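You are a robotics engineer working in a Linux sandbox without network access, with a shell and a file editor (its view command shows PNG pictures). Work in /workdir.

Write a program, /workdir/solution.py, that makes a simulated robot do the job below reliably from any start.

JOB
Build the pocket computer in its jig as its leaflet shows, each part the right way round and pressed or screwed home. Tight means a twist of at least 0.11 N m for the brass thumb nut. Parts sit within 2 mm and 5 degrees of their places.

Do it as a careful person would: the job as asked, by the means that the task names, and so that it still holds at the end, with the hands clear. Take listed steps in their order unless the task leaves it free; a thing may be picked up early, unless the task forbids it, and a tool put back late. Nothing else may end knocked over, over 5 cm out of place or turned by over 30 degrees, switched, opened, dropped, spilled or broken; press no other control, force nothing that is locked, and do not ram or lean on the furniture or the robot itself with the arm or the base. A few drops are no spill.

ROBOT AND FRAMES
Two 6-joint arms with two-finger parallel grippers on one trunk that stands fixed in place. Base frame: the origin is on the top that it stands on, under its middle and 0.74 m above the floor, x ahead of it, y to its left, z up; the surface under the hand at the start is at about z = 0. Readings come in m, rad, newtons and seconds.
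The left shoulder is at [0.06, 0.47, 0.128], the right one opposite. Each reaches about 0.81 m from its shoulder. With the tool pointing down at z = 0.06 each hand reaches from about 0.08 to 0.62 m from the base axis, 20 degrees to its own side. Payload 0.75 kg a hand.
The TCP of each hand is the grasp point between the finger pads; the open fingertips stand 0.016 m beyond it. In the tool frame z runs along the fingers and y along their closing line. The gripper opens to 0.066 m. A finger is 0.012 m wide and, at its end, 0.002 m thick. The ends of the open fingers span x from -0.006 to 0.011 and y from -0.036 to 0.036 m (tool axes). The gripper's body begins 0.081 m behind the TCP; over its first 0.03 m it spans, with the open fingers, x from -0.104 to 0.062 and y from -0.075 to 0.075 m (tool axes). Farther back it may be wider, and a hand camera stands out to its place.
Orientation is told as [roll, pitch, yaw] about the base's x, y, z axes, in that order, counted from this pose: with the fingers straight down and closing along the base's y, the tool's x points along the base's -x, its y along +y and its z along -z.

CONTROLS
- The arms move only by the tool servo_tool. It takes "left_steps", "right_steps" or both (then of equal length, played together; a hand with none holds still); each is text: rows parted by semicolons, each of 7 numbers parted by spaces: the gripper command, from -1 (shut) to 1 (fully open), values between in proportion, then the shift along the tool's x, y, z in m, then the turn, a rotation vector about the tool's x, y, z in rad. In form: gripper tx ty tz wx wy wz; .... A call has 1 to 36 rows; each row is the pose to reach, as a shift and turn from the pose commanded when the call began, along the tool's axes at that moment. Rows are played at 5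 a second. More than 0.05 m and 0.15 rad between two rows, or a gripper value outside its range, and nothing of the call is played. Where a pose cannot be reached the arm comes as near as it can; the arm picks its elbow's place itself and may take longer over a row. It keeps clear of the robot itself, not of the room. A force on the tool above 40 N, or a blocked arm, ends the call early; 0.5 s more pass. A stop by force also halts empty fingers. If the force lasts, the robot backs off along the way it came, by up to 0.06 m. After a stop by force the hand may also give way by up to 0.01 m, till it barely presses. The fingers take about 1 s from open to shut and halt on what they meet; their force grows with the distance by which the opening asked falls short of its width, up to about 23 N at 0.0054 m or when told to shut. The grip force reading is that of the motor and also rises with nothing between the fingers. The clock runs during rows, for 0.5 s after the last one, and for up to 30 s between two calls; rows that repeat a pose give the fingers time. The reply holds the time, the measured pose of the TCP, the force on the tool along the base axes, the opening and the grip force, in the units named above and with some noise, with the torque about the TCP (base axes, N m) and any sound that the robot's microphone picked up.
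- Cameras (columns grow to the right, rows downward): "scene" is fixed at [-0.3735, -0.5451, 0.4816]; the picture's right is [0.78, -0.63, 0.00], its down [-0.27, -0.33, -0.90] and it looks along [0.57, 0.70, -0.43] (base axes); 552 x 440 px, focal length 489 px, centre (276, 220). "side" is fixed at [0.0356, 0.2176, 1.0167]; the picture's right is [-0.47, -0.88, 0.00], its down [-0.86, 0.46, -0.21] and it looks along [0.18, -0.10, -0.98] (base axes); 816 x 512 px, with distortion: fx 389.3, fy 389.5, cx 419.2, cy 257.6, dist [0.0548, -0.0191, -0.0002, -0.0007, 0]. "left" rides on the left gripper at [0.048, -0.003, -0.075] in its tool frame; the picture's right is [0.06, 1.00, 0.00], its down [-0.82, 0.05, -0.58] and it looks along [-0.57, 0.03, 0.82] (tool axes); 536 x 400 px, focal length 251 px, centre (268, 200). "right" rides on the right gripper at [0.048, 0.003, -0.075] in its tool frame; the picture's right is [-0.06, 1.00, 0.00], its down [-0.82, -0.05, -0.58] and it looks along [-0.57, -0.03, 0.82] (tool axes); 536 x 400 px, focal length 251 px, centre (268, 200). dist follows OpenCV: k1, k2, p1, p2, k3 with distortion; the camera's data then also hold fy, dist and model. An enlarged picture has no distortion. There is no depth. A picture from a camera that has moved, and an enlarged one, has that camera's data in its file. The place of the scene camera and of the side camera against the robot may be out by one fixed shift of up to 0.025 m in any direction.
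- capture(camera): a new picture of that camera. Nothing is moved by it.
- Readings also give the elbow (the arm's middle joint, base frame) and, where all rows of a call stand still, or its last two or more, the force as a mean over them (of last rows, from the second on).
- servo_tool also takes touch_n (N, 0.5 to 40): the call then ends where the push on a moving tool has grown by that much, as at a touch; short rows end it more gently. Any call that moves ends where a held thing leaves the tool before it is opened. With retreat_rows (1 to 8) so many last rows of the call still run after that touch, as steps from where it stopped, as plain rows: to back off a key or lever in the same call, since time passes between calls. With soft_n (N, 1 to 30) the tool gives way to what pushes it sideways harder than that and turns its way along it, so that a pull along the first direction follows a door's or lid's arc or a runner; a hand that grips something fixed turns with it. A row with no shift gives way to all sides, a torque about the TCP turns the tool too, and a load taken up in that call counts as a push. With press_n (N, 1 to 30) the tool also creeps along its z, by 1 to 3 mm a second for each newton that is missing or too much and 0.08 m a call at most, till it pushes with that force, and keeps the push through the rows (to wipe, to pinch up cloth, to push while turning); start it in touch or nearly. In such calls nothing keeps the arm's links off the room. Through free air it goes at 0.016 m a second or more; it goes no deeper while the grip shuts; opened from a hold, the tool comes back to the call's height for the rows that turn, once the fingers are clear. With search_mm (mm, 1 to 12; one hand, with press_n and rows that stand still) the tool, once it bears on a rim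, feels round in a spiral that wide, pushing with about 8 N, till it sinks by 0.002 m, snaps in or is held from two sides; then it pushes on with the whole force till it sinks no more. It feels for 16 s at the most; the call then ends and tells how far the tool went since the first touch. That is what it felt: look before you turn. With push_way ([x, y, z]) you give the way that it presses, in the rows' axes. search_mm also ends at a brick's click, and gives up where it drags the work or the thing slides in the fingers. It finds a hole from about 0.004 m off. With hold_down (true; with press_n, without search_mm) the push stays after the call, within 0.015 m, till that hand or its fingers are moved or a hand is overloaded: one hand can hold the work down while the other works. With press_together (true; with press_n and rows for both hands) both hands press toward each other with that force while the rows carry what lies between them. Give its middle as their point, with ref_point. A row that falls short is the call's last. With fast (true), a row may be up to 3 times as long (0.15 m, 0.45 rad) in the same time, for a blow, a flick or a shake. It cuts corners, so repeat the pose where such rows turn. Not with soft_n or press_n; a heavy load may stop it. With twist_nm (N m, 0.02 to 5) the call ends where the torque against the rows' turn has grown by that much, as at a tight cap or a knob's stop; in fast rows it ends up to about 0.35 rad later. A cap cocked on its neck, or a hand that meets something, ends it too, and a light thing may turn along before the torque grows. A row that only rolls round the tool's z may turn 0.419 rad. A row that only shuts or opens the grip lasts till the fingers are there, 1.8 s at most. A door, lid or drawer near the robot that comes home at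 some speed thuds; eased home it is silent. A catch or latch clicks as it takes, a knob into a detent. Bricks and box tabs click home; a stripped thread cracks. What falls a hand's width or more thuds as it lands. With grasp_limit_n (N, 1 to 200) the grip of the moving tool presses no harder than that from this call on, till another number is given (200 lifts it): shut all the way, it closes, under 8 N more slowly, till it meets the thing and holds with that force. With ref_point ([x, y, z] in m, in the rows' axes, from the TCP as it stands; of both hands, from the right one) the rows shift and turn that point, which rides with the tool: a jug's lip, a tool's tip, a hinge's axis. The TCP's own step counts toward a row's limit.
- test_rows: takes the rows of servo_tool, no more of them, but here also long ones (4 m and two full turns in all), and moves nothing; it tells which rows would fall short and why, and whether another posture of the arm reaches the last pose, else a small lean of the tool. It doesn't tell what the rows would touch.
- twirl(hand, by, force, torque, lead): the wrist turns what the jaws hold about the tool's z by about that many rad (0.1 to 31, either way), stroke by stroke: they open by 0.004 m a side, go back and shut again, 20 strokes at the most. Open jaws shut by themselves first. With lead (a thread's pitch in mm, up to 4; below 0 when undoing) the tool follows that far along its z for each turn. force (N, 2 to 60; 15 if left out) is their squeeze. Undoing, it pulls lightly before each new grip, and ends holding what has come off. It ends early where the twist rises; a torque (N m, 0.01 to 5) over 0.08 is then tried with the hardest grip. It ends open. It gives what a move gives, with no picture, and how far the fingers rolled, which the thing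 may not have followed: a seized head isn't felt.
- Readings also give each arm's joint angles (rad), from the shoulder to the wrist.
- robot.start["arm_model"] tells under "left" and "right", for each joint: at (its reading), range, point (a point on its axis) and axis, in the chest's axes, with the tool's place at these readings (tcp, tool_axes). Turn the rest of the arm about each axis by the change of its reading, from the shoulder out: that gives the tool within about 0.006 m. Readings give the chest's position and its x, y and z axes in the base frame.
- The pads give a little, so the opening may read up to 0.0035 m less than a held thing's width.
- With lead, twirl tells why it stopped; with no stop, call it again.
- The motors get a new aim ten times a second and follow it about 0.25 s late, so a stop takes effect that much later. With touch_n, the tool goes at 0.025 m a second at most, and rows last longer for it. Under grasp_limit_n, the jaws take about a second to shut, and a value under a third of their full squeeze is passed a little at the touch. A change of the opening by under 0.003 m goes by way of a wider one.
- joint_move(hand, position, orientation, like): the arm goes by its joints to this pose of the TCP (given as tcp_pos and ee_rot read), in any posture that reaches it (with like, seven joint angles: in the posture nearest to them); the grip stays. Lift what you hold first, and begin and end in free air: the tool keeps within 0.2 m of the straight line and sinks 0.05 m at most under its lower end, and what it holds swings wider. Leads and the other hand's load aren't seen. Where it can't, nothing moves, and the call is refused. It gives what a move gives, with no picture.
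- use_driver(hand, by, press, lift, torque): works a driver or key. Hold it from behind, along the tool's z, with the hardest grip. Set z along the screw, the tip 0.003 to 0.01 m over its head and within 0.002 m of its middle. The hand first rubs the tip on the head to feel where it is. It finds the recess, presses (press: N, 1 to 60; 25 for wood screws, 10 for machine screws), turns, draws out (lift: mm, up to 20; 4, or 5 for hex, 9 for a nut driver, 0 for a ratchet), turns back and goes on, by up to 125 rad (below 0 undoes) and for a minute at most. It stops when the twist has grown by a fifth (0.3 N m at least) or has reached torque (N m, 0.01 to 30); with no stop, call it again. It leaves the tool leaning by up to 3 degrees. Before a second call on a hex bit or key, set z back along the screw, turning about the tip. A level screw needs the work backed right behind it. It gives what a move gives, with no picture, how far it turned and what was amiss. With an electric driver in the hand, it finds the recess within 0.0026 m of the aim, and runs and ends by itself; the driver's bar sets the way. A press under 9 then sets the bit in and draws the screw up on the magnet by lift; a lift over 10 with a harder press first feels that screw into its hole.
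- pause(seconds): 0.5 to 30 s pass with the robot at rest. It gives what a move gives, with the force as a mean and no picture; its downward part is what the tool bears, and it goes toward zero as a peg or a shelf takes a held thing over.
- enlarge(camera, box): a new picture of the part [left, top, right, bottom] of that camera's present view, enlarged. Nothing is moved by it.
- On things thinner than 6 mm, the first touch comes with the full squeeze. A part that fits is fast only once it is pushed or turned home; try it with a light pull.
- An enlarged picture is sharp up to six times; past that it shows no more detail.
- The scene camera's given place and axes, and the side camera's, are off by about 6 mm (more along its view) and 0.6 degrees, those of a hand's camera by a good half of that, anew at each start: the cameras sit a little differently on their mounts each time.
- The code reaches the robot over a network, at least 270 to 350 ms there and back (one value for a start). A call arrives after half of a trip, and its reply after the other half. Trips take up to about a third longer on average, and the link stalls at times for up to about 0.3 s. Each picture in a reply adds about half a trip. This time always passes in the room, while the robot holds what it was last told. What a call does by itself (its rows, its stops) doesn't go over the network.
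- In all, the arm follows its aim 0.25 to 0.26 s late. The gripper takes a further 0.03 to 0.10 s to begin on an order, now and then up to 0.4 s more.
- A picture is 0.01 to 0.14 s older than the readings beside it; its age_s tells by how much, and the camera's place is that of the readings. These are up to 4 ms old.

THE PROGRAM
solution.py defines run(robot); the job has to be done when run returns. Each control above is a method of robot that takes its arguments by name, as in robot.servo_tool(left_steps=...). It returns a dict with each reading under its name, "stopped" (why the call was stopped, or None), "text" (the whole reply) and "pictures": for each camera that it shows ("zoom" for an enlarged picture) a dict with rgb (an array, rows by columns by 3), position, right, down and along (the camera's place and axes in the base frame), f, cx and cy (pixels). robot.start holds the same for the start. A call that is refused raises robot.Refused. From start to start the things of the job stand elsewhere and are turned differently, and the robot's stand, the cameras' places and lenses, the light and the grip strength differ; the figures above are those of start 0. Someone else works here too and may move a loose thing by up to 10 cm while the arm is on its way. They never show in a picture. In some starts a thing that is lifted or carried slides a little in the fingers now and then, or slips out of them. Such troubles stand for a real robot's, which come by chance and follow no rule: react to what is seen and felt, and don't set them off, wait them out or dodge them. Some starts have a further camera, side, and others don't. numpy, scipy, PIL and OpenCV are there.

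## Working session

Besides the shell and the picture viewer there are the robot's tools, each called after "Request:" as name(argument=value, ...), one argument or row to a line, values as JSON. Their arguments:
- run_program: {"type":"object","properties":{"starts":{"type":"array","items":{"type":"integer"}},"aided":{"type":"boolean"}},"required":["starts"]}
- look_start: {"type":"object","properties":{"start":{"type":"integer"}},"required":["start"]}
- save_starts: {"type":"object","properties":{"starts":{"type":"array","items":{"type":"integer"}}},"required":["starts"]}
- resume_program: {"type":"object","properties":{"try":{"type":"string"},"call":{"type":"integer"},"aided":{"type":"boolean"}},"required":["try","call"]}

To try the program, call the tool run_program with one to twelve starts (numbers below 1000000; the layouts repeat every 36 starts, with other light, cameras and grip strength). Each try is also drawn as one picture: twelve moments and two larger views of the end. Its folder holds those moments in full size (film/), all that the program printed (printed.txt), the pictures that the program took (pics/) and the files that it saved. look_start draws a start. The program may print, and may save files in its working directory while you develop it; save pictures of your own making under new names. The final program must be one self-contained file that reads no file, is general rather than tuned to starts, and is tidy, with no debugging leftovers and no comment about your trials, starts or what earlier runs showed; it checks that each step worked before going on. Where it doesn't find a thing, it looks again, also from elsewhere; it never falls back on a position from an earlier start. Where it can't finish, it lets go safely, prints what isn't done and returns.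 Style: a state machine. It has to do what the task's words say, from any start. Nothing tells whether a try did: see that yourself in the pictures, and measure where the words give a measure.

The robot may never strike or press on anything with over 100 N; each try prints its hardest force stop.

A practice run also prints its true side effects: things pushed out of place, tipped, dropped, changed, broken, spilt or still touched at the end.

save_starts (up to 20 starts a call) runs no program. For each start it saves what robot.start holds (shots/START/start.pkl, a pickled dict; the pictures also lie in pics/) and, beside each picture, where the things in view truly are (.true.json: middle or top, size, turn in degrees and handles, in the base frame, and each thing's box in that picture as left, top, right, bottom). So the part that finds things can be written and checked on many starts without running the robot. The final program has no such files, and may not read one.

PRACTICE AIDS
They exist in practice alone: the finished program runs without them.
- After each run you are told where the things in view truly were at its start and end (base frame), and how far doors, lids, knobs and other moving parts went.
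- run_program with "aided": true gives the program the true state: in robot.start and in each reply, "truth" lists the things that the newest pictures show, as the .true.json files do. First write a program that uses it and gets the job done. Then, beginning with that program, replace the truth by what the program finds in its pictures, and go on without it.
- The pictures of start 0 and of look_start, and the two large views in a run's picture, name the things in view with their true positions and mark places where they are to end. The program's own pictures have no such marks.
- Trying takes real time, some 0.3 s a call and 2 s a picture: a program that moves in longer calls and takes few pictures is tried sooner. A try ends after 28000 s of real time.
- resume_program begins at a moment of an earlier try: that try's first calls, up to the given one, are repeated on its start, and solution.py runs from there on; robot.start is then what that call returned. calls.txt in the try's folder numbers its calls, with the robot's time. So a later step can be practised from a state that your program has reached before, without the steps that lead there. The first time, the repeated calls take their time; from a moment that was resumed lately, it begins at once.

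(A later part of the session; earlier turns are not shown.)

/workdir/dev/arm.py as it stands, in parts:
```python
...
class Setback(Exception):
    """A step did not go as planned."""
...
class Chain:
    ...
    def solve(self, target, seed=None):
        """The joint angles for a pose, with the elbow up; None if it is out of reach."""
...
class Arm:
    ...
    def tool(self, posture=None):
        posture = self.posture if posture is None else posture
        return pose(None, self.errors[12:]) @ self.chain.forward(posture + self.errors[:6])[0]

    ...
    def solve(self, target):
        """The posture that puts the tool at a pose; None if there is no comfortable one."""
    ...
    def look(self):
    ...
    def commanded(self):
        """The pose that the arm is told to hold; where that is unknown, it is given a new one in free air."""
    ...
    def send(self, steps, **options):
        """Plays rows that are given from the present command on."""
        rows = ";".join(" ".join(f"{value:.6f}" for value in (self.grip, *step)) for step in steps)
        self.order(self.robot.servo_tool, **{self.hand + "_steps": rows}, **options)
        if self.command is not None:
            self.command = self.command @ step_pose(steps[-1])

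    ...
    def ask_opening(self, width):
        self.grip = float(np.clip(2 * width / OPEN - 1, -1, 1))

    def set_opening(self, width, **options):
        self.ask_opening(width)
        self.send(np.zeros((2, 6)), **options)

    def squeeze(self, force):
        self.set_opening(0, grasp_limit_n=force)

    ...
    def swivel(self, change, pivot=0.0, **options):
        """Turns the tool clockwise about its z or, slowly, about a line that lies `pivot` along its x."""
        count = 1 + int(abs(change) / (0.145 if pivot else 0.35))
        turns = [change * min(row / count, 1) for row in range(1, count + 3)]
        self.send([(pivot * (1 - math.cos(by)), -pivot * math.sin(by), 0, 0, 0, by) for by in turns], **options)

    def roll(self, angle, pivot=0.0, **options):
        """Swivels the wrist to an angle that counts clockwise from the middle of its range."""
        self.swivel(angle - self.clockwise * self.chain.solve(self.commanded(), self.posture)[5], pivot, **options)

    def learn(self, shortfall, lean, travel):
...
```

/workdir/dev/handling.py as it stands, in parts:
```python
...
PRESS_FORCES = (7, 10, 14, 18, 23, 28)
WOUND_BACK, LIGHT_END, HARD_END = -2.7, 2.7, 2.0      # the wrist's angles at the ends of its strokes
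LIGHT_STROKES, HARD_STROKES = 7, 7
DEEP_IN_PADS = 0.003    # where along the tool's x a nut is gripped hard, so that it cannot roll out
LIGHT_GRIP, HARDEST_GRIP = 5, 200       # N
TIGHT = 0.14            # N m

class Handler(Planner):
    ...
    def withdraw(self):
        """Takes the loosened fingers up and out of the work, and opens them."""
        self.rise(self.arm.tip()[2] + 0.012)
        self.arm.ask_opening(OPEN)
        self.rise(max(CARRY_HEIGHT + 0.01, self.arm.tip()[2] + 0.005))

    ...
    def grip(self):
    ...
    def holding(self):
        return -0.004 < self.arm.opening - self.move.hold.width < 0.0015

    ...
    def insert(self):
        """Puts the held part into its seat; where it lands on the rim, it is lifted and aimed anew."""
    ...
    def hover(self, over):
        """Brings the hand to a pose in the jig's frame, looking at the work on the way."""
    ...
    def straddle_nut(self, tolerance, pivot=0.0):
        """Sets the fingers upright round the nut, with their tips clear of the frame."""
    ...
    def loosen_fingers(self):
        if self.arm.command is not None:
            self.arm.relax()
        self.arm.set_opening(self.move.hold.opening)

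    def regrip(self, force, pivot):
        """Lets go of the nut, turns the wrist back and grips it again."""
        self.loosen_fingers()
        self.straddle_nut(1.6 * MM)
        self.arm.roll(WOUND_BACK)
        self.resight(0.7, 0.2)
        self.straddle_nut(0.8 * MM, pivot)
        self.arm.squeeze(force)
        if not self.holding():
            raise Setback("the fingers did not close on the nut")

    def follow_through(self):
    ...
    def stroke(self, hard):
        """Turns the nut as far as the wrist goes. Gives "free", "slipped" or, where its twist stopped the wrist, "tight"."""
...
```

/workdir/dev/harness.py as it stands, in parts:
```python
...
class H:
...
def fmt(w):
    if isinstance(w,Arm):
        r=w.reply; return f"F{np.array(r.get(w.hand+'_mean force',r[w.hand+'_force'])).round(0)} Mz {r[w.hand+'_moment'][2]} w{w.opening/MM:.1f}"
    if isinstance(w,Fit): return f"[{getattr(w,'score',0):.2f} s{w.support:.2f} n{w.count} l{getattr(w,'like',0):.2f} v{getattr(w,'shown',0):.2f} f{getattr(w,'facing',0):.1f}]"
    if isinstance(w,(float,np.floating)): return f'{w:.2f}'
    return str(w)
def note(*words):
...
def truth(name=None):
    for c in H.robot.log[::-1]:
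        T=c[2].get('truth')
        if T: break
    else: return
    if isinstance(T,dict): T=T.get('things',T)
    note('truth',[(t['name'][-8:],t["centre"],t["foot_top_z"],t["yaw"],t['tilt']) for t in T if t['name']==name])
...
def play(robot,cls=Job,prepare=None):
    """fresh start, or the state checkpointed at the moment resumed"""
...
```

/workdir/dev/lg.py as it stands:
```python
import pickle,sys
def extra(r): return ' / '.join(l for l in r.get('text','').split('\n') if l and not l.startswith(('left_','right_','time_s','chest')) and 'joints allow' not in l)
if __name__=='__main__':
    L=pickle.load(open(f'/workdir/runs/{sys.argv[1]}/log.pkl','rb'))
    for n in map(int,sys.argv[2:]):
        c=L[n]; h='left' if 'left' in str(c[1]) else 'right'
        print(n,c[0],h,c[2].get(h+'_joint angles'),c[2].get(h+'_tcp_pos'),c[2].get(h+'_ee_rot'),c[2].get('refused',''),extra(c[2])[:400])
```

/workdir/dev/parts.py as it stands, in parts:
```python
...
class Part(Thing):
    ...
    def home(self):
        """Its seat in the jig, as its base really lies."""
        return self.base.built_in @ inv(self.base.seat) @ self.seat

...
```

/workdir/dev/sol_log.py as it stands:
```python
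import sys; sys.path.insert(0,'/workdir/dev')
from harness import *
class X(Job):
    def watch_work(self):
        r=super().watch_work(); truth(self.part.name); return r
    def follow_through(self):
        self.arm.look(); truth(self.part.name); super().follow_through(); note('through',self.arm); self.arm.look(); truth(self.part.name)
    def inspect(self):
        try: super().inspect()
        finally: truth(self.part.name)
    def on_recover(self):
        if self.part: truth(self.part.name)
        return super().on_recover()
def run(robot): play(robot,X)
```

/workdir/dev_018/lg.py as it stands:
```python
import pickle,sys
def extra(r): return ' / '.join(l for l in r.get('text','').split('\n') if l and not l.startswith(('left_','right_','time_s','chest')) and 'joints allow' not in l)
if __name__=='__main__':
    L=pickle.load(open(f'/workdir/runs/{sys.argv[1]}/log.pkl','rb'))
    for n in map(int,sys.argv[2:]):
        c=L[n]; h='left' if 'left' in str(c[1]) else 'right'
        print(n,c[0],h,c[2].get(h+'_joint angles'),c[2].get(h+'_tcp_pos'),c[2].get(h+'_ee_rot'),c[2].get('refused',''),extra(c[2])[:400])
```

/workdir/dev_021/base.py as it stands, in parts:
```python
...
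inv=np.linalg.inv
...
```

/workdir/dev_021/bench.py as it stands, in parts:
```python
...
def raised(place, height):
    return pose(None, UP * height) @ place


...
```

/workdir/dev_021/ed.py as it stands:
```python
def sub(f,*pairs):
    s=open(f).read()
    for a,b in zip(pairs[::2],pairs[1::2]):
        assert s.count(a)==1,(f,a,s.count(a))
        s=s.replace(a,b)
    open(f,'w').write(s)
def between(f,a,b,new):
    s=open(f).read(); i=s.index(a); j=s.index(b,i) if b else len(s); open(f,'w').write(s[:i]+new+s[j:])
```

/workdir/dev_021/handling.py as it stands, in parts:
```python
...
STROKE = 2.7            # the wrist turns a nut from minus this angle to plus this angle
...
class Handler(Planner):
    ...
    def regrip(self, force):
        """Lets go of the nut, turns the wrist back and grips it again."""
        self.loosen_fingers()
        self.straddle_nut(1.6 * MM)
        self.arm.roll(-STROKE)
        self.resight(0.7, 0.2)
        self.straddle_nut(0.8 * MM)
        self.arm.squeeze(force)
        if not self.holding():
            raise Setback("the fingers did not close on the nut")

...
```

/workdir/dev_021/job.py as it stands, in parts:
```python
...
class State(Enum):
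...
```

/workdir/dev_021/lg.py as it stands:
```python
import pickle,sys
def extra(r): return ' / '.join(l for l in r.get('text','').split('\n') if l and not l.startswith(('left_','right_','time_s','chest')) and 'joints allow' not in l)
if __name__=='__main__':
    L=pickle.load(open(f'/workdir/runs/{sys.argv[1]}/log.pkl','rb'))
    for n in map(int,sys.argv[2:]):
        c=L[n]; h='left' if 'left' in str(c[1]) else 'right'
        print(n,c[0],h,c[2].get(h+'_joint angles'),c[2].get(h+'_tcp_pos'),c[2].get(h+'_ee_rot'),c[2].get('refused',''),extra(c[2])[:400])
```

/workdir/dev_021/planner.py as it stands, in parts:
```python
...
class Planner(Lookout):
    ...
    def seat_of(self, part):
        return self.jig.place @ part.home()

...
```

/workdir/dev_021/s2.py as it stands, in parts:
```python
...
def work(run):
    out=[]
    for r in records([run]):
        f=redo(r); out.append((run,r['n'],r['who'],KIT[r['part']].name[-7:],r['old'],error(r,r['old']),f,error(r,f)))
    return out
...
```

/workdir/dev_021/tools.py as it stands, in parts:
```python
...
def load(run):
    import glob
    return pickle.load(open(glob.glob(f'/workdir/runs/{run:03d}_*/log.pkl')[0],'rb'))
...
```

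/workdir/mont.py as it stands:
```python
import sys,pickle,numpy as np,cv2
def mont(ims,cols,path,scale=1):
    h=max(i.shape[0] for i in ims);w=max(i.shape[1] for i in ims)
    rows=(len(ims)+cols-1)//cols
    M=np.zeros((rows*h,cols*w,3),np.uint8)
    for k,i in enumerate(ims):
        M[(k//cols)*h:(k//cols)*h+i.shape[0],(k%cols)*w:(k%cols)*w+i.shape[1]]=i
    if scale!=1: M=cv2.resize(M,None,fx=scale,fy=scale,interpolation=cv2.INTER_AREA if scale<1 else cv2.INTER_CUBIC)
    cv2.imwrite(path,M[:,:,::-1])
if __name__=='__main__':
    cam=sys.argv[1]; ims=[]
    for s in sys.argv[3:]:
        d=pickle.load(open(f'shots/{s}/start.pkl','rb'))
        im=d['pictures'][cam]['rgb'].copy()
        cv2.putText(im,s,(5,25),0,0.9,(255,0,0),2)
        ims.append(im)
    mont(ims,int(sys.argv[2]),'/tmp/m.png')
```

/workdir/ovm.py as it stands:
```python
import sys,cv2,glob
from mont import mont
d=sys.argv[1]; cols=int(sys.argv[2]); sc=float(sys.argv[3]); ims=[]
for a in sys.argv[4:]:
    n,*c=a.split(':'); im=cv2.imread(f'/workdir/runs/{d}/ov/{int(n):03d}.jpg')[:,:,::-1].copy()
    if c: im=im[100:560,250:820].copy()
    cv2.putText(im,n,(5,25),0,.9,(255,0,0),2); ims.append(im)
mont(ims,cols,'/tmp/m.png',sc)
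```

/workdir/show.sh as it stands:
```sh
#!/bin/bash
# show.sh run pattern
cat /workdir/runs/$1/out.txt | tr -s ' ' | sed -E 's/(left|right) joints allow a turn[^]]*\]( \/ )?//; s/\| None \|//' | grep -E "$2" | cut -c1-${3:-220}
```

```bash
cd /workdir && cat > /tmp/tw.py <<'E'
import pickle,glob,sys,os
sys.path.insert(0,'/workdir/dev')
from lg import extra
L=pickle.load(open('/workdir/runs/012_start13/log.pkl','rb'))
for i,c in enumerate(L):
    if c[0]=='twirl': print(i,c[1],extra(c[2])[:600],[k for k in c[2] if not k.startswith(('left','right'))])
for f in sorted(glob.glob('/workdir/runs/0[12][89013]_*/log.pkl')):
    L=pickle.load(open(f,'rb')); o={}
    for c in L:
        a=c[1] if isinstance(c[1],dict) else {}
        if a.get('grasp_limit_n') in(200,5):
            h='left' if 'left_steps' in a else 'right'
            if 0.012<c[2].get(h+'_grip_width',0)<0.015: o.setdefault((h[0],a['grasp_limit_n']),[]).append((c[2][h+'_grasp_force'],c[2][h+'_grip_width']*1e3))
    import numpy as np
    print(f.split('/')[-2],{k:np.median(v,0).round(1).tolist() for k,v in sorted(o.items())})
E
python /tmp/tw.py; grep -n "STATE State.SCREW" runs/023_start3[34]/out.txt
```

```text
377 {'hand': 'right', 'by': 12, 'force': 15, 'torque': 0.15, 'lead': 1.0, 'tag': None} fingers rolled: 0.052 / strokes: 3 / stopped: the arm has no room for the strokes ['stopped', 'text', 'time_s', 'chest position', 'chest axes', 'fingers rolled', 'strokes', 'pictures']
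379 {'hand': 'right', 'by': 12, 'force': 15, 'torque': 0.15, 'lead': 1.0, 'tag': None} fingers rolled: 0.017 / strokes: 1 / stopped: the grip shut on nothing ['stopped', 'text', 'time_s', 'chest position', 'chest axes', 'fingers rolled', 'strokes', 'pictures']
381 {'hand': 'right', 'by': 12, 'force': 15, 'torque': 0.15, 'lead': 1.0, 'tag': None} fingers rolled: 0.052 / strokes: 3 / stopped: the arm has no room for the strokes ['stopped', 'text', 'time_s', 'chest position', 'chest axes', 'fingers rolled', 'strokes', 'pictures']
422 {'hand': 'right', 'by': 12, 'force': 15, 'torque': 0.15, 'lead': 1.0, 'tag': None} fingers rolled: 0.035 / strokes: 2 ['stopped', 'text', 'time_s', 'chest position', 'chest axes', 'fingers rolled', 'strokes', 'pictures']
424 {'hand': 'right', 'by': 12, 'force': 15, 'torque': 0.15, 'lead': 1.0, 'tag': None} fingers rolled: 0.017 / strokes: 2 ['stopped', 'text', 'time_s', 'chest position', 'chest axes', 'fingers rolled', 'strokes', 'pictures']
426 {'hand': 'right', 'by': 12, 'force': 15, 'torque': 0.15, 'lead': 1.0, 'tag': None} fingers rolled: 0.017 / strokes: 1 / stopped: the grip shut on nothing ['stopped', 'text', 'time_s', 'chest position', 'chest axes', 'fingers rolled', 'strokes', 'pictures']
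010_start1 {}
010_start13 {}
011_start1 {}
013_start1 {('r', 5): [6.6, 13.4]}
013_start13 {('r', 5): [5.9, 14.3], ('r', 200): [33.1, 13.0]}
018_start0 {('l', 5): [5.3, 14.2], ('l', 200): [22.9, 13.5]}
018_start16 {('r', 5): [5.6, 14.3], ('r', 200): [22.0, 13.1]}
018_start2 {('l', 5): [5.2, 14.0], ('l', 200): [25.2, 13.2], ('r', 5): [5.3, 13.9], ('r', 200): [25.0, 13.2]}
018_start30 {('l', 5): [5.4, 14.0], ('l', 200): [33.0, 13.4], ('r', 200): [33.2, 12.7]}
018_start4 {('r', 5): [6.0, 14.0], ('r', 200): [29.2, 13.3]}
018_start9 {}
019_start11 {('l', 5): [5.6, 14.1], ('l', 200): [27.0, 13.2], ('r', 5): [5.6, 13.5], ('r', 200): [27.1, 12.9]}
019_start14 {('r', 5): [5.8, 14.2], ('r', 200): [28.0, 13.5]}
019_start21 {('r', 5): [6.2, 13.9], ('r', 200): [33.0, 13.3]}
019_start29 {('l', 5): [6.4, 14.1], ('l', 200): [33.1, 13.3], ('r', 5): [5.6, 13.7], ('r', 200): [32.7, 13.5]}
019_start5 {('r', 5): [5.8, 14.0], ('r', 200): [33.3, 13.4]}
019_start7 {('r', 5): [4.8, 14.0], ('r', 200): [30.0, 13.2]}
019_start8 {('r', 5): [6.2, 14.0], ('r', 200): [32.9, 13.6]}
019_start9 {('r', 5): [4.4, 13.9], ('r', 200): [25.2, 13.5]}
020_start10 {('l', 200): [32.9, 12.7], ('r', 200): [32.8, 12.7]}
020_start11 {('l', 5): [4.0, 13.9], ('l', 200): [27.0, 13.6], ('r', 5): [5.0, 14.1], ('r', 200): [26.8, 13.3]}
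020_start18 {('l', 5): [5.9, 14.1], ('l', 200): [25.9, 13.3], ('r', 5): [4.0, 14.2], ('r', 200): [26.0, 12.9]}
020_start3 {('l', 5): [6.5, 13.9], ('l', 200): [33.2, 13.0], ('r', 200): [32.9, 13.3]}
020_start31 {('l', 5): [6.6, 14.1], ('l', 200): [33.2, 12.8], ('r', 200): [32.9, 12.7]}
020_start32 {}
020_start5 {('l', 5): [6.2, 13.9], ('l', 200): [33.0, 12.8], ('r', 5): [6.8, 13.9], ('r', 200): [32.9, 12.8]}
020_start6 {('l', 5): [6.0, 13.9], ('l', 200): [21.7, 13.3], ('r', 5): [5.7, 14.1], ('r', 200): [21.9, 13.6]}
021_start12 {('l', 5): [4.6, 13.9], ('l', 200): [33.2, 12.8], ('r', 5): [6.4, 14.2], ('r', 200): [33.0, 13.2]}
021_start15 {('l', 5): [5.4, 14.0], ('l', 200): [33.1, 13.3], ('r', 5): [6.4, 14.0], ('r', 200): [32.8, 13.3]}
021_start17 {('l', 5): [5.9, 14.0], ('l', 200): [32.8, 13.6], ('r', 5): [6.5, 14.0], ('r', 200): [33.1, 13.2]}
021_start19 {('l', 5): [5.4, 14.0], ('l', 200): [32.0, 13.2], ('r', 5): [6.2, 14.2], ('r', 200): [32.0, 13.5]}
021_start20 {('l', 5): [5.2, 13.6], ('l', 200): [33.2, 12.9], ('r', 5): [6.0, 14.0], ('r', 200): [33.1, 13.6]}
021_start22 {('l', 5): [5.2, 14.0], ('l', 200): [26.8, 13.5], ('r', 5): [4.2, 14.4], ('r', 200): [26.9, 13.7]}
021_start23 {('l', 5): [6.8, 13.8], ('l', 200): [33.1, 13.2], ('r', 5): [5.0, 14.1], ('r', 200): [32.9, 13.5]}
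021_start24 {('l', 5): [4.6, 14.1], ('l', 200): [25.8, 13.5], ('r', 5): [5.3, 14.3], ('r', 200): [26.0, 13.5]}
021_start25 {('l', 5): [6.6, 14.1], ('l', 200): [33.4, 12.8], ('r', 200): [33.3, 13.4]}
021_start26 {('l', 5): [5.7, 13.9], ('l', 200): [30.0, 13.6], ('r', 5): [5.6, 14.1], ('r', 200): [30.0, 13.2]}
023_start1 {('l', 5): [4.6, 14.1], ('l', 200): [33.0, 13.3], ('r', 5): [6.6, 14.1], ('r', 200): [33.0, 13.1]}
023_start10 {('l', 5): [5.1, 13.9], ('l', 200): [33.0, 13.7], ('r', 5): [5.9, 14.2], ('r', 200): [33.0, 13.2]}
023_start13 {('l', 5): [6.3, 13.9], ('l', 200): [33.0, 13.4], ('r', 5): [6.7, 14.3], ('r', 200): [32.9, 13.3]}
023_start27 {('l', 5): [5.1, 14.0], ('l', 200): [33.2, 13.3], ('r', 5): [6.7, 14.0], ('r', 200): [32.9, 13.5]}
023_start28 {('l', 5): [5.9, 14.0], ('l', 200): [32.7, 13.0], ('r', 200): [33.0, 13.1]}
023_start3 {('l', 5): [5.9, 13.9], ('l', 200): [33.1, 13.4], ('r', 200): [32.4, 13.3]}
023_start32 {}
023_start33 {('l', 5): [4.0, 14.2], ('l', 200): [23.0, 13.0], ('r', 5): [5.7, 14.2], ('r', 200): [23.1, 13.7]}
023_start34 {('l', 5): [5.5, 14.0], ('l', 200): [24.0, 13.7], ('r', 200): [24.0, 13.6]}
023_start35 {('l', 5): [5.3, 13.8], ('l', 200): [32.7, 13.5], ('r', 5): [5.2, 14.0], ('r', 200): [33.0, 13.5]}
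runs/023_start33/out.txt:381:#356 STATE State.SCREW brass thumb nut 
runs/023_start33/out.txt:540:#547 STATE State.SCREW brass thumb nut 
runs/023_start34/out.txt:484:#441 STATE State.SCREW brass thumb nut 
runs/023_start34/out.txt:629:#609 STATE State.SCREW brass thumb nut 
runs/023_start34/out.txt:706:#705 STATE State.SCREW brass thumb nut 
```

```bash
cd /workdir && echo /workdir/runs/023_start33/ck/356.pkl > resume.txt && cat > solution.py <<'E'
import sys; sys.path.insert(0,'/workdir/dev')
from harness import *
class X(Job):
    def yaw(self):
        self.arm.look(); T=H.robot.log[-1][2].get('truth'); T=T.get('things',T) if isinstance(T,dict) else T
        s=self.seat_of(self.part)[:2,3]
        n=[(t['yaw'],t['centre']) for t in T if 'nut' in t['name'] and norm(t['centre'][:2]-s)<.02]
        return n,[t['yaw'] for t in T if 'frame' in t['name']]
    def probe(self,twist,pivot,step,count,force=200):
        arm=self.arm
        if arm.clockwise*arm.posture[5]>1: self.regrip(force,pivot)
        else:
            self.straddle_nut(0.8*MM,pivot); arm.squeeze(force)
        a0=arm.clockwise*arm.posture[5]; m0=arm.twist; stop=''
        turns=[step*min(k,count) for k in range(1,count+3)]
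        try: arm.send([(pivot*(1-math.cos(b)),-pivot*math.sin(b),0,0,0,b) for b in turns],**({'twist_nm':twist} if twist else {}))
        except Setback as s: stop=str(s)[:70]
        rel=(inv(arm.tool())@self.seat_of(self.part))[:2,3]/MM; txt=fmt(arm); a=(arm.clockwise*arm.posture[5]-a0)/DEG
        arm.set_opening(self.move.hold.opening)
        note('PROBE',twist and str(twist),pivot/MM,step,force,'turned',a,'M0',m0,txt,rel,self.yaw(),stop)
    def screw(self):
        part=self.part; part.place=self.seat_of(part); self.arm.ask_opening(self.move.hold.opening)
        self.hover(raised(part.home() @ self.move.hold.tool, 0.02))
        for _ in range(8):
            self.stroke(hard=False); note('PROBE light',self.yaw())
        self.regrip(5,0); self.loosen_fingers()
        for twist in (0.03,0.05,0.07,0.09,0.11,0.13): self.probe(twist,0.0015,0.04,26)
        self.probe(None,0.0015,0.14,4); self.probe(None,0.0015,0.14,4)
        for pivot in (0.0015,0.003,0.0):
            for twist in (0.10,0.125,0.15,0.18): self.probe(twist,pivot,0.12,5)
        self.loosen_fingers(); self.withdraw()
    def on_screw(self):
        self.screw(); return State.DONE
def run(robot): play(robot,X)
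E
```

```text
(no output)
```

Request:
resume_program(
  try="023_start33",
  call=356,
  aided=true,
)

```text
start 33: the program ran to its end; ended at 1038 s after 230 calls; force stops 0; side effects: none; picture: runs/024_start33/film.png
truly, at the start (base frame, m): main board middle [0.182, -0.193, 0.005], turned -15.0 degrees; round speaker middle [0.186, -0.321, 0.006], turned 32.0 degrees; middle frame middle [0.188, 0.286, 0.012], turned -47.0 degrees; processor module middle [0.046, -0.267, 0.004], turned 71.0 degrees; copper heat sink middle [0.356, -0.191, 0.005], turned -115.0 degrees; lithium cell middle [0.264, 0.15, 0.009], turned 32.0 degrees; lithium cell middle [0.404, 0.093, 0.009], turned -59.0 degrees; brass thumb nut middle [0.326, -0.132, 0.006], turned 46.0 degrees; brass thumb nut middle [0.333, -0.05, 0.006], turned 99.0 degrees; screen unit middle [0.368, 0.238, 0.006], turned -80.0 degrees; keyboard unit middle [0.304, -0.341, 0.006], turned 37.0 degrees; back shell middle [0.245, 0.0, 0.023], turned -90.0 degrees; black banana plug middle [0.305, -0.483, 0.006], turned -1.0 degrees; pocket computer leaflet middle [0.579, -0.025, 0.133], turned -91.0 degrees; yellow banana plug middle [0.241, -0.458, 0.006], turned -1.0 degrees; red banana plug middle [0.175, -0.438, 0.006], turned -1.0 degrees
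truly, at the end (base frame, m): main board middle [0.276, 0.001, 0.018], turned -90.0 degrees; round speaker middle [0.273, -0.029, 0.021], turned -57.0 degrees; middle frame middle [0.245, 0.001, 0.02], turned -90.0 degrees; processor module middle [0.273, 0.029, 0.019], turned -90.0 degrees; copper heat sink middle [0.273, 0.029, 0.026], turned 90.0 degrees; lithium cell middle [0.212, 0.028, 0.021], turned -90.0 degrees; lithium cell middle [0.212, -0.028, 0.02], turned -90.0 degrees; brass thumb nut middle [0.245, 0.062, 0.037], turned -75.0 degrees; brass thumb nut middle [0.333, -0.05, 0.006], turned 99.0 degrees; screen unit middle [0.368, 0.238, 0.006], turned -80.0 degrees; keyboard unit middle [0.304, -0.341, 0.006], turned 37.0 degrees; back shell middle [0.245, 0.0, 0.023], turned -90.0 degrees; yellow banana plug middle [0.241, -0.458, 0.006], turned -1.0 degrees; red banana plug middle [0.175, -0.438, 0.006], turned -1.0 degrees; black banana plug middle [0.305, -0.483, 0.006], turned -1.0 degrees; green banana plug middle [0.274, -0.628, 0.006], turned -1.0 degrees
Not done: brass thumb nut, brass thumb nut, screen unit, keyboard unit (None).
```

```bash
cd /workdir; ./show.sh $(ls runs | tail -1) 'PROBE|SETBACK|Error|File|HEARD' 230
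```

```text
#373 PROBE light ([(27.0, [0.245, 0.062, 0.042])], [-90.0]) 
#383 PROBE light ([(76.0, [0.245, 0.062, 0.041])], [-90.0]) 
#392 PROBE light ([(128.0, [0.245, 0.062, 0.04])], [-90.0]) 
#400 PROBE light ([(-151.0, [0.245, 0.063, 0.04])], [-90.0]) 
#409 PROBE light ([(-101.0, [0.245, 0.062, 0.039])], [-90.0]) 
#419 PROBE light ([(-49.0, [0.245, 0.062, 0.038])], [-90.0]) 
#428 PROBE light ([(3.0, [0.245, 0.062, 0.038])], [-90.0]) 
#437 PROBE light ([(-41.0, [0.245, 0.062, 0.037])], [-90.0]) 
#451 PROBE 0.03 1.50 0.04 200 turned 19.20 M0 -0.01 F[ 0. -0. 1.] Mz -0.13 w13.0 [ 2.03 -0.77] ([(-45.0, [0.245, 0.062, 0.037])], [-90.0]) stopped in row 10 (left hand): the torque grew by the amount asked; th 
#459 PROBE 0.05 1.50 0.04 200 turned 8.84 M0 0.01 F[ 0. -2. 1.] Mz -0.15 w13.0 [ 1.36 -0.62] ([(-52.0, [0.245, 0.062, 0.037])], [-90.0]) stopped in row 6 (left hand): the torque grew by the amount asked; the 
#466 PROBE 0.07 1.50 0.04 200 turned 7.03 M0 0.03 F[-0. -0. 0.] Mz -0.14 w13.0 [ 0.97 -0.39] ([(-57.0, [0.245, 0.062, 0.037])], [-90.0]) stopped in row 4 (left hand): the torque grew by the amount asked; the 
#474 PROBE 0.09 1.50 0.04 200 turned 3.76 M0 0.02 F[ 1. -0. 1.] Mz -0.09 w13.0 [ 1.59 -0.33] ([(-60.0, [0.245, 0.062, 0.037])], [-90.0]) stopped in row 3 (left hand): the torque grew by the amount asked; the 
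#481 PROBE 0.11 1.50 0.04 200 turned 3.88 M0 0.00 F[-0. 1. 1.] Mz -0.09 w13.2 [ 1.44 -0.59] ([(-63.0, [0.245, 0.062, 0.037])], [-90.0]) stopped in row 3 (left hand): the torque grew by the amount asked; the 
#488 PROBE 0.13 1.50 0.04 200 turned 51.21 M0 0.04 F[ 1. -0. 0.] Mz -0.05 w13.2 [1.86 0.14] ([(-68.0, [0.245, 0.062, 0.037])], [-90.0]) stopped in row 24 (left hand): the torque grew by the amount asked; th 
#495 PROBE None 1.50 0.14 200 turned 31.70 M0 0.06 F[-2. 3. -0.] Mz 0.12 w13.4 [0.52 0.73] ([(-68.0, [0.245, 0.062, 0.037])], [-90.0]) 
#500 PROBE None 1.50 0.14 200 turned 31.30 M0 0.06 F[ 1. -6. 1.] Mz 0.19 w13.9 [3.5 1.19] ([(-69.0, [0.245, 0.062, 0.037])], [-90.0]) 
#505 PROBE 0.1 1.50 0.12 200 turned 34.00 M0 0.06 F[ 1. -3. -0.] Mz 0.19 w13.4 [3. 0.93] ([(-70.0, [0.245, 0.062, 0.037])], [-90.0]) 
#512 PROBE 0.125 1.50 0.12 200 turned 33.83 M0 0.03 F[ 1. -5. 1.] Mz 0.25 w13.0 [3.41 0.52] ([(-70.0, [0.245, 0.062, 0.037])], [-90.0]) 
#524 PROBE 0.15 1.50 0.12 200 turned 33.73 M0 -0.02 F[ 0. -1. -0.] Mz 0.16 w13.4 [ 2.14 -0.45] ([(-70.0, [0.245, 0.062, 0.037])], [-90.0]) 
#530 PROBE 0.18 1.50 0.12 200 turned 33.99 M0 0.00 F[-1. 2. -0.] Mz 0.2 w13.9 [ 1.89 -0.48] ([(-71.0, [0.245, 0.062, 0.037])], [-90.0]) 
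#536 PROBE 0.1 3.00 0.12 200 turned 28.71 M0 0.00 F[ 1. -0. -0.] Mz -0.12 w13.2 [2.95 0.09] ([(-71.0, [0.245, 0.062, 0.037])], [-90.0]) stopped in row 5 (left hand): the torque grew by the amount asked; the 
#543 PROBE 0.125 3.00 0.12 200 turned 33.94 M0 0.07 F[-3. 5. 0.] Mz 0.06 w13.2 [1.51 0.76] ([(-71.0, [0.245, 0.062, 0.037])], [-90.0]) 
#548 PROBE 0.15 3.00 0.12 200 turned 33.50 M0 -0.01 F[-1. -2. -0.] Mz 0.15 w13.7 [3.83 1.35] ([(-72.0, [0.245, 0.062, 0.037])], [-90.0]) 
#555 PROBE 0.18 3.00 0.12 200 turned 33.52 M0 -0.01 F[ 1. -6. 3.] Mz 0.29 w13.7 [4.62 0.89] ([(-73.0, [0.245, 0.062, 0.037])], [-90.0]) 
#561 PROBE 0.1 0.00 0.12 200 turned 33.86 M0 0.01 F[-1. -0. -0.] Mz 0.19 w13.0 [-0.02 0.31] ([(-73.0, [0.245, 0.062, 0.037])], [-90.0]) 
#571 PROBE 0.125 0.00 0.12 200 turned 34.06 M0 0.00 F[-2. -1. -0.] Mz 0.15 w12.5 [-4.82 -1.21] ([(-73.0, [0.245, 0.062, 0.037])], [-90.0]) 
#577 PROBE 0.15 0.00 0.12 200 turned 33.81 M0 -0.02 F[ 1. -6. 2.] Mz 0.25 w13.4 [-3.52 -0.38] ([(-74.0, [0.245, 0.062, 0.037])], [-90.0]) 
#582 PROBE 0.18 0.00 0.12 200 turned 33.78 M0 0.02 F[-0. -0. 0.] Mz 0.21 w13.2 [0.18 0.18] ([(-75.0, [0.245, 0.062, 0.037])], [-90.0]) 
```

```bash
cd /workdir && rm resume.txt && python - <<'E'
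import sys; sys.path.insert(0,'dev')
from ed import *
between('dev/handling.py','    def follow_through(',None,'''    def run_down(self):
        """Turns the nut with a light grip, which slips harmlessly once the nut is down."""
        for _ in range(LIGHT_STROKES):
            self.regrip(LIGHT_GRIP, 0.0)
            try:
                self.arm.roll(STROKE)
            except Setback as stop:
                note("stroke stopped", False, self.arm.clockwise * self.arm.posture[5], self.arm, stop)
                self.arm.set_opening(self.move.hold.opening)
            note("stroke", False, self.arm)

    def wrench(self):
        """Turns the nut a little with the hardest grip. True if its twist was felt and then overcome.

        The stroke is short, because hard fingers that slip for long roll off the nut and drag the work."""
        arm = self.arm
        self.regrip(HARDEST_GRIP, DEEP_IN_PADS)
        try:
            arm.swivel(1.0, DEEP_IN_PADS, twist_nm=SEATED_TWIST)
        except Setback as stop:
            note("stroke stopped", True, arm.clockwise * arm.posture[5], arm, stop)
            felt = "torque" in str(stop) and self.holding() and self.follow_through()
            arm.set_opening(self.move.hold.opening)
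            return felt
        note("stroke", True, arm)
        return False

    def follow_through(self):
        """Turns on to the full twist that the fingers can give. False if they lose the nut."""
        try:
            self.arm.swivel(0.55, DEEP_IN_PADS)
        except Setback:
            return False
        return self.holding()

    def tighten(self):
        """Gives the nut the full twist twice. False if it is not felt to resist."""
        felt = 0
        for _ in range(HARD_STROKES):
            felt += self.wrench()
            if felt == 2:
                break
        return felt == 2

    def screw(self):
        part = self.part
        part.place = self.seat_of(part)
        self.arm.ask_opening(self.move.hold.opening)
        self.hover(raised(part.home() @ self.move.hold.tool, 0.02))
        for _ in range(2):
            self.run_down()
            if self.tighten():
                break
        else:
            self.doubts.append(f"a {part.name} slips in the fingers before it is felt to be tight")
        self.loosen_fingers()
        self.withdraw()
''')
sub('dev/handling.py',
'''WOUND_BACK, LIGHT_END, HARD_END = -2.7, 2.7, 2.0      # the wrist's angles at the ends of its strokes
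LIGHT_STROKES, HARD_STROKES = 7, 7
''','''STROKE = 2.7            # the wrist runs a nut down from minus this angle to plus this angle
LIGHT_STROKES, HARD_STROKES = 8, 5
''','self.arm.roll(WOUND_BACK)','self.arm.roll(-STROKE)',
'TIGHT = 0.14            # N m','SEATED_TWIST = 0.08     # N m; it tells that a nut is down, before the fingers begin to slip',
'''        self.arm.squeeze(force)
        if not self.holding():
            raise Setback("the fingers did not close on the nut")
''','''        self.arm.squeeze(force)
        if not self.holding():
            raise Setback("the fingers did not close on the nut")
''')
sub('dev/arm.py','''    def roll(self, angle, pivot=0.0, **options):
        """Swivels the wrist to an angle that counts clockwise from the middle of its range."""
        self.swivel(angle - self.clockwise * self.chain.solve(self.commanded(), self.posture)[5], pivot, **options)
''','''    def roll(self, angle):
        """Turns the wrist alone, to an angle that counts clockwise from the middle of its range."""
        self.swivel(angle - self.clockwise * self.chain.solve(self.commanded(), self.posture)[5])
''')
sub('dev/sol_log.py',"super().follow_through(); note('through',self.arm); self.arm.look(); truth(self.part.name)","r=super().follow_through(); note('through',self.arm,(inv(self.arm.tool())@self.seat_of(self.part))[:2,3]/MM); self.arm.look(); truth(self.part.name); return r")
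E
./show.sh 023_start32 '.' 200 | awk '/State.SURVEY/{n++} n==1' | head -60; ./show.sh 023_start34 '.' 200 | awk '/State.SCREW/{n++} n==2' | tail -42 | head -30
```

```text
#97 STATE State.SURVEY processor module 
#147 discover middle frame [0.98 s1.00 n478 l0.97 v0.85 f1.0] [155.83 218.1 0.03] o034
#147 discover screen unit [0.97 s1.00 n219 l0.94 v0.74 f1.0] [343.41 203.58 -2.35] o035
#147 discover keyboard unit [0.96 s0.99 n157 l0.94 v1.00 f1.0] [ 448.95 -263.78 -1.16] o036
#147 discover processor module [0.96 s1.00 n20 l0.92 v0.81 f1.0] [ 97. -359.45 -1.04] o037
#147 discover lithium cell [0.95 s0.97 n39 l0.92 v1.00 f1.0] [353.93 -80.59 0.14] o038
#147 discover lithium cell [0.91 s0.89 n27 l0.93 v0.79 f1.0] [459.49 84.52 2.16] o039
#147 discover copper heat sink [0.94 s0.98 n115 l0.91 v1.00 f1.0] [142.95 -35.67 0.11] o040
#147 discover round speaker [1.00 s1.00 n61 l0.99 v1.00 f1.0] [ 271.46 -271.06 -0.58] o041
#147 discover brass thumb nut [0.94 s1.00 n20 l0.89 v1.00 f1.0] [ 214.03 -350.06 -0.38] o042
#147 discover brass thumb nut [0.92 s1.00 n14 l0.85 v1.00 f1.0] [ 318.41 -223.36 -0.01] o043
#147 STATE State.PLAN processor module 
#149 plan right 30 7.95 True [ 97. -359.45 -1.04] [120. 56. 0.] 
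#149 STATE State.TAKE processor module 
#151 follow processor module [0.73 s0.68 n81 l0.78 v0.85 f1.0] [-0.28 0.55 -0.02 0.01 -0.04 0.01] o044
#153 follow processor module [0.56 s0.46 n129 l0.68 v0.86 f1.0] [ 0.07 -0.21 -0.16 0.26 -0.32 -0.27] o045
#155 push 4 [-0.7 0.79 -2.15 0.1 -0.14 0.05] F[-1. -1. 2.] Mz -0.09 w61.9 
#156 push 4 [-0.58 -0.08 -0.95 0.38 0.18 0.32] F[-1. -2. 8.] Mz 0.09 w61.9 
#157 push 4 [-0.61 -0.16 -0.97 0.21 0.25 0.22] F[-3. -2. 13.] Mz 0.02 w61.9 
#158 push 7 [-0.69 -0.12 -1.02 0.21 0.25 0.22] F[ 1. 3. 19.] Mz 0.03 w61.9 
#159 felt 0.68 3.02 
#160 follow processor module [0.57 s0.53 n133 l0.63 v0.86 f1.0] [-0.23 0.18 0. -0.01 0.01 0.03] o046
#160 take miss [-1.89 0.08 -0.87 0.2 0.29 0.34] 
#162 push 4 [-0.56 -0.18 -2.08 0.12 -0.5 0.26] F[ 0. -0. 3.] Mz -0.15 w61.9 
#163 push 4 [-1.88 0.09 -1.1 0.11 -0.61 0.25] F[0. 0. 5.] Mz -0.08 w61.9 
#164 push 4 [-1.94 -0.05 -0.91 0.29 -0.5 0.16] F[-1. -1. 17.] Mz 0.07 w61.9 
#165 push 7 [-2.1 -0.11 -0.91 0.3 -0.16 0.17] F[-3. -2. 23.] Mz 0.15 w61.6 
#166 felt -0.17 2.85 
#167 follow processor module [0.58 s0.56 n149 l0.60 v0.85 f1.0] [-0.41 -0.21 -0.02 0. 0.01 -0.3 ] o047
#167 take miss [-2.48 0.56 -1.58 0.43 -0.05 0.02] 
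#169 push 4 [-0.66 -0.27 -1.69 0.24 -0.22 0.06] F[-2. -2. 2.] Mz -0.04 w61.9 
#170 push 4 [-1.04 -0.1 -0.88 0.26 0.13 0.07] F[-1. -3. 7.] Mz 0.04 w61.9 
#171 push 4 [-1.22 -0.06 -0.76 0.26 0.18 0.28] F[ 2. 1. 14.] Mz 0.09 w61.9 
#172 push 7 [-1.26 -0.16 -0.78 0.32 0.17 0.28] F[ 1. 2. 20.] Mz 0.01 w61.9 
#173 felt 0.18 3.01 
#174 follow processor module [0.58 s0.55 n133 l0.61 v0.85 f1.0] [ 0.11 0.16 -0.01 0. 0. 0.16] o048
#174 take miss [-1.76 -0.28 -1.07 0.22 0.22 0.47] 
#175 closed 0.00 
#175 SETBACK the fingers did not close on the processor module 
#175 STATE State.RECOVER processor module 
#175 truth [('r module', [0.098, -0.393, 0.004], [0.0, 0.008], 98.0, 0)] 
#179 STATE State.FIND processor module 
#181 discover processor module [0.15 s0.08 n13 l0.29 v0.84 f1.0] [ 332.2 -235.7 0.03] o049
#181 discover processor module [0.14 s0.07 n58 l0.30 v0.79 f1.0] [ 95.92 -358.86 2.7 ] o050
#183 discover processor module [0.25 s0.20 n20 l0.31 v1.00 f1.0] [ 260.39 -502.83 0.19] o051
#183 discover processor module [0.13 s0.05 n58 l0.31 v0.79 f1.0] [ 96. -361.62 1.8 ] o052
#185 discover processor module [0.00 s0.00 n108 l0.35 v1.00 f0.0] [ 87.94 -251.28 0.05] o053
#185 discover processor module [0.07 s0.05 n37 l0.25 v0.91 f-1.0] [ 95.16 -358.34 -0.06] o054
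#654 straddle [-0.68 -1.43 0.95] 
#656 jig [0.00 s0.63 n378 l0.00 v0.00 f0.0] [ 0.34 -0.64 -0.01 -0.16 -0. -0.1 ] o248
#656 straddle [-0.31 0.74 1.15] 
#658 stroke False F[-0. -1. 0.] Mz 0.13 w13.4 
#660 straddle [-0.91 -1.13 1.69] 
#662 jig [0.00 s0.63 n385 l0.00 v0.00 f0.0] [ 0.46 -0.18 -0.03 -0.05 0. -0.09] o249
#662 straddle [-0.82 1.41 1.9 ] 
#663 straddle [ 0.04 1.33 -0.11] 
#664 straddle [0.16 0.47 0.4 ] 
#666 stroke False F[-1. 2. -0.] Mz 0.02 w13.4 
#668 straddle [0.68 1.32 0.48] 
#670 jig [0.00 s0.63 n373 l0.00 v0.00 f0.0] [-0.84 0.95 0.14 0.16 0.02 0.35] o250
#670 straddle [-1.03 1.6 0.53] 
#671 straddle [ 0.15 -1.48 0.53] 
#672 straddle [-0.1 0.98 0.6 ] 
#674 stroke False F[-1. 2. -0.] Mz 0.09 w13.4 
#676 straddle [-0.64 1.67 0.79] 
#677 straddle [-1.29 0.73 1.06] 
#679 jig [0.00 s0.59 n377 l0.00 v0.00 f0.0] [-0.57 0.79 0.12 0.24 -0.01 0.59] o251
#679 straddle [-1.64 -2.6 1.12] 
#680 straddle [-0.08 2.03 -0.85] 
#681 straddle [-0.15 -0.02 -0.62] 
#683 stroke stopped True -0.65 F[-1. 3. -2.] Mz -0.07 w0.0 stopped in row 15 (left hand): the held thing left the tool; the commanded pose is now the measured one 
#687 straddle [ 6.46 -7.45 15.92] 
#688 straddle [-0.21 0.98 9.58] 
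#689 straddle [ 0.39 -0.88 6.6 ] 
#690 straddle [ 0.95 -1.61 6.81] 
#691 straddle [ 0.99 -1.61 6.81] 
#692 straddle [ 1.04 -1.53 6.81] 
#693 straddle [ 0.97 -1.62 6.72] 
```

```bash
cd /workdir && python ovm.py 023_start32 2 0.5 45 46 48 50; ./show.sh 023_start34 '.' 200 | awk '/^#69[3-9]|^#70[0-9]/' | head -24
```

```text
#693 straddle [ 0.97 -1.62 6.72] 
#694 straddle [ 1.08 -1.49 6.74] 
#695 straddle [ 1.02 -1.68 6.64] 
#696 straddle [ 1.01 -1.45 6.8 ] 
#697 SETBACK the fingers cannot be set round the nut 
#697 STATE State.RECOVER brass thumb nut 
#697 truth [('humb nut', [0.245, 0.112, 0.039], [0.033, 0.045], 84.0, 1), ('humb nut', [0.245, 0.002, 0.039], [0.033, 0.045], 137.0, 1)] 
#701 STATE State.FIND brass thumb nut 
#703 discover brass thumb nut [0.96 s1.00 n24 l0.93 v1.00 f1.0] [244.42 1.34 33.27] o252
#703 STATE State.PLAN brass thumb nut 
#703 plan left 0 0.00 False [243.97 1.31 31.9 ] [243.97 1.31 31.9 ] 
#705 jig [0.00 s0.73 n499 l0.00 v0.00 f0.0] [-0.29 -0.25 1.31 -0.86 -0.06 -0.37] o253
#705 base back shell [0.00 s0.78 n633 l0.00 v0.00 f0.0] [-0.01 0. 0. -0. -0. 0.01] o254
#705 STATE State.SCREW brass thumb nut 
#707 jig [0.00 s0.71 n494 l0.00 v0.00 f0.0] [-0.53 -0.45 -0.21 -0.09 -0. 0.27] o255
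#707 hover miss [ -1.66 -0.08 -36.12 0.1 -0.38 0.38] 
#709 jig [0.00 s0.64 n460 l0.00 v0.00 f0.0] [ 0.06 0.56 0.12 -0.13 -0.05 0.06] o256
#709 hover miss [-4.64 2.33 6.69 -0.22 -0.94 0.18] 
```

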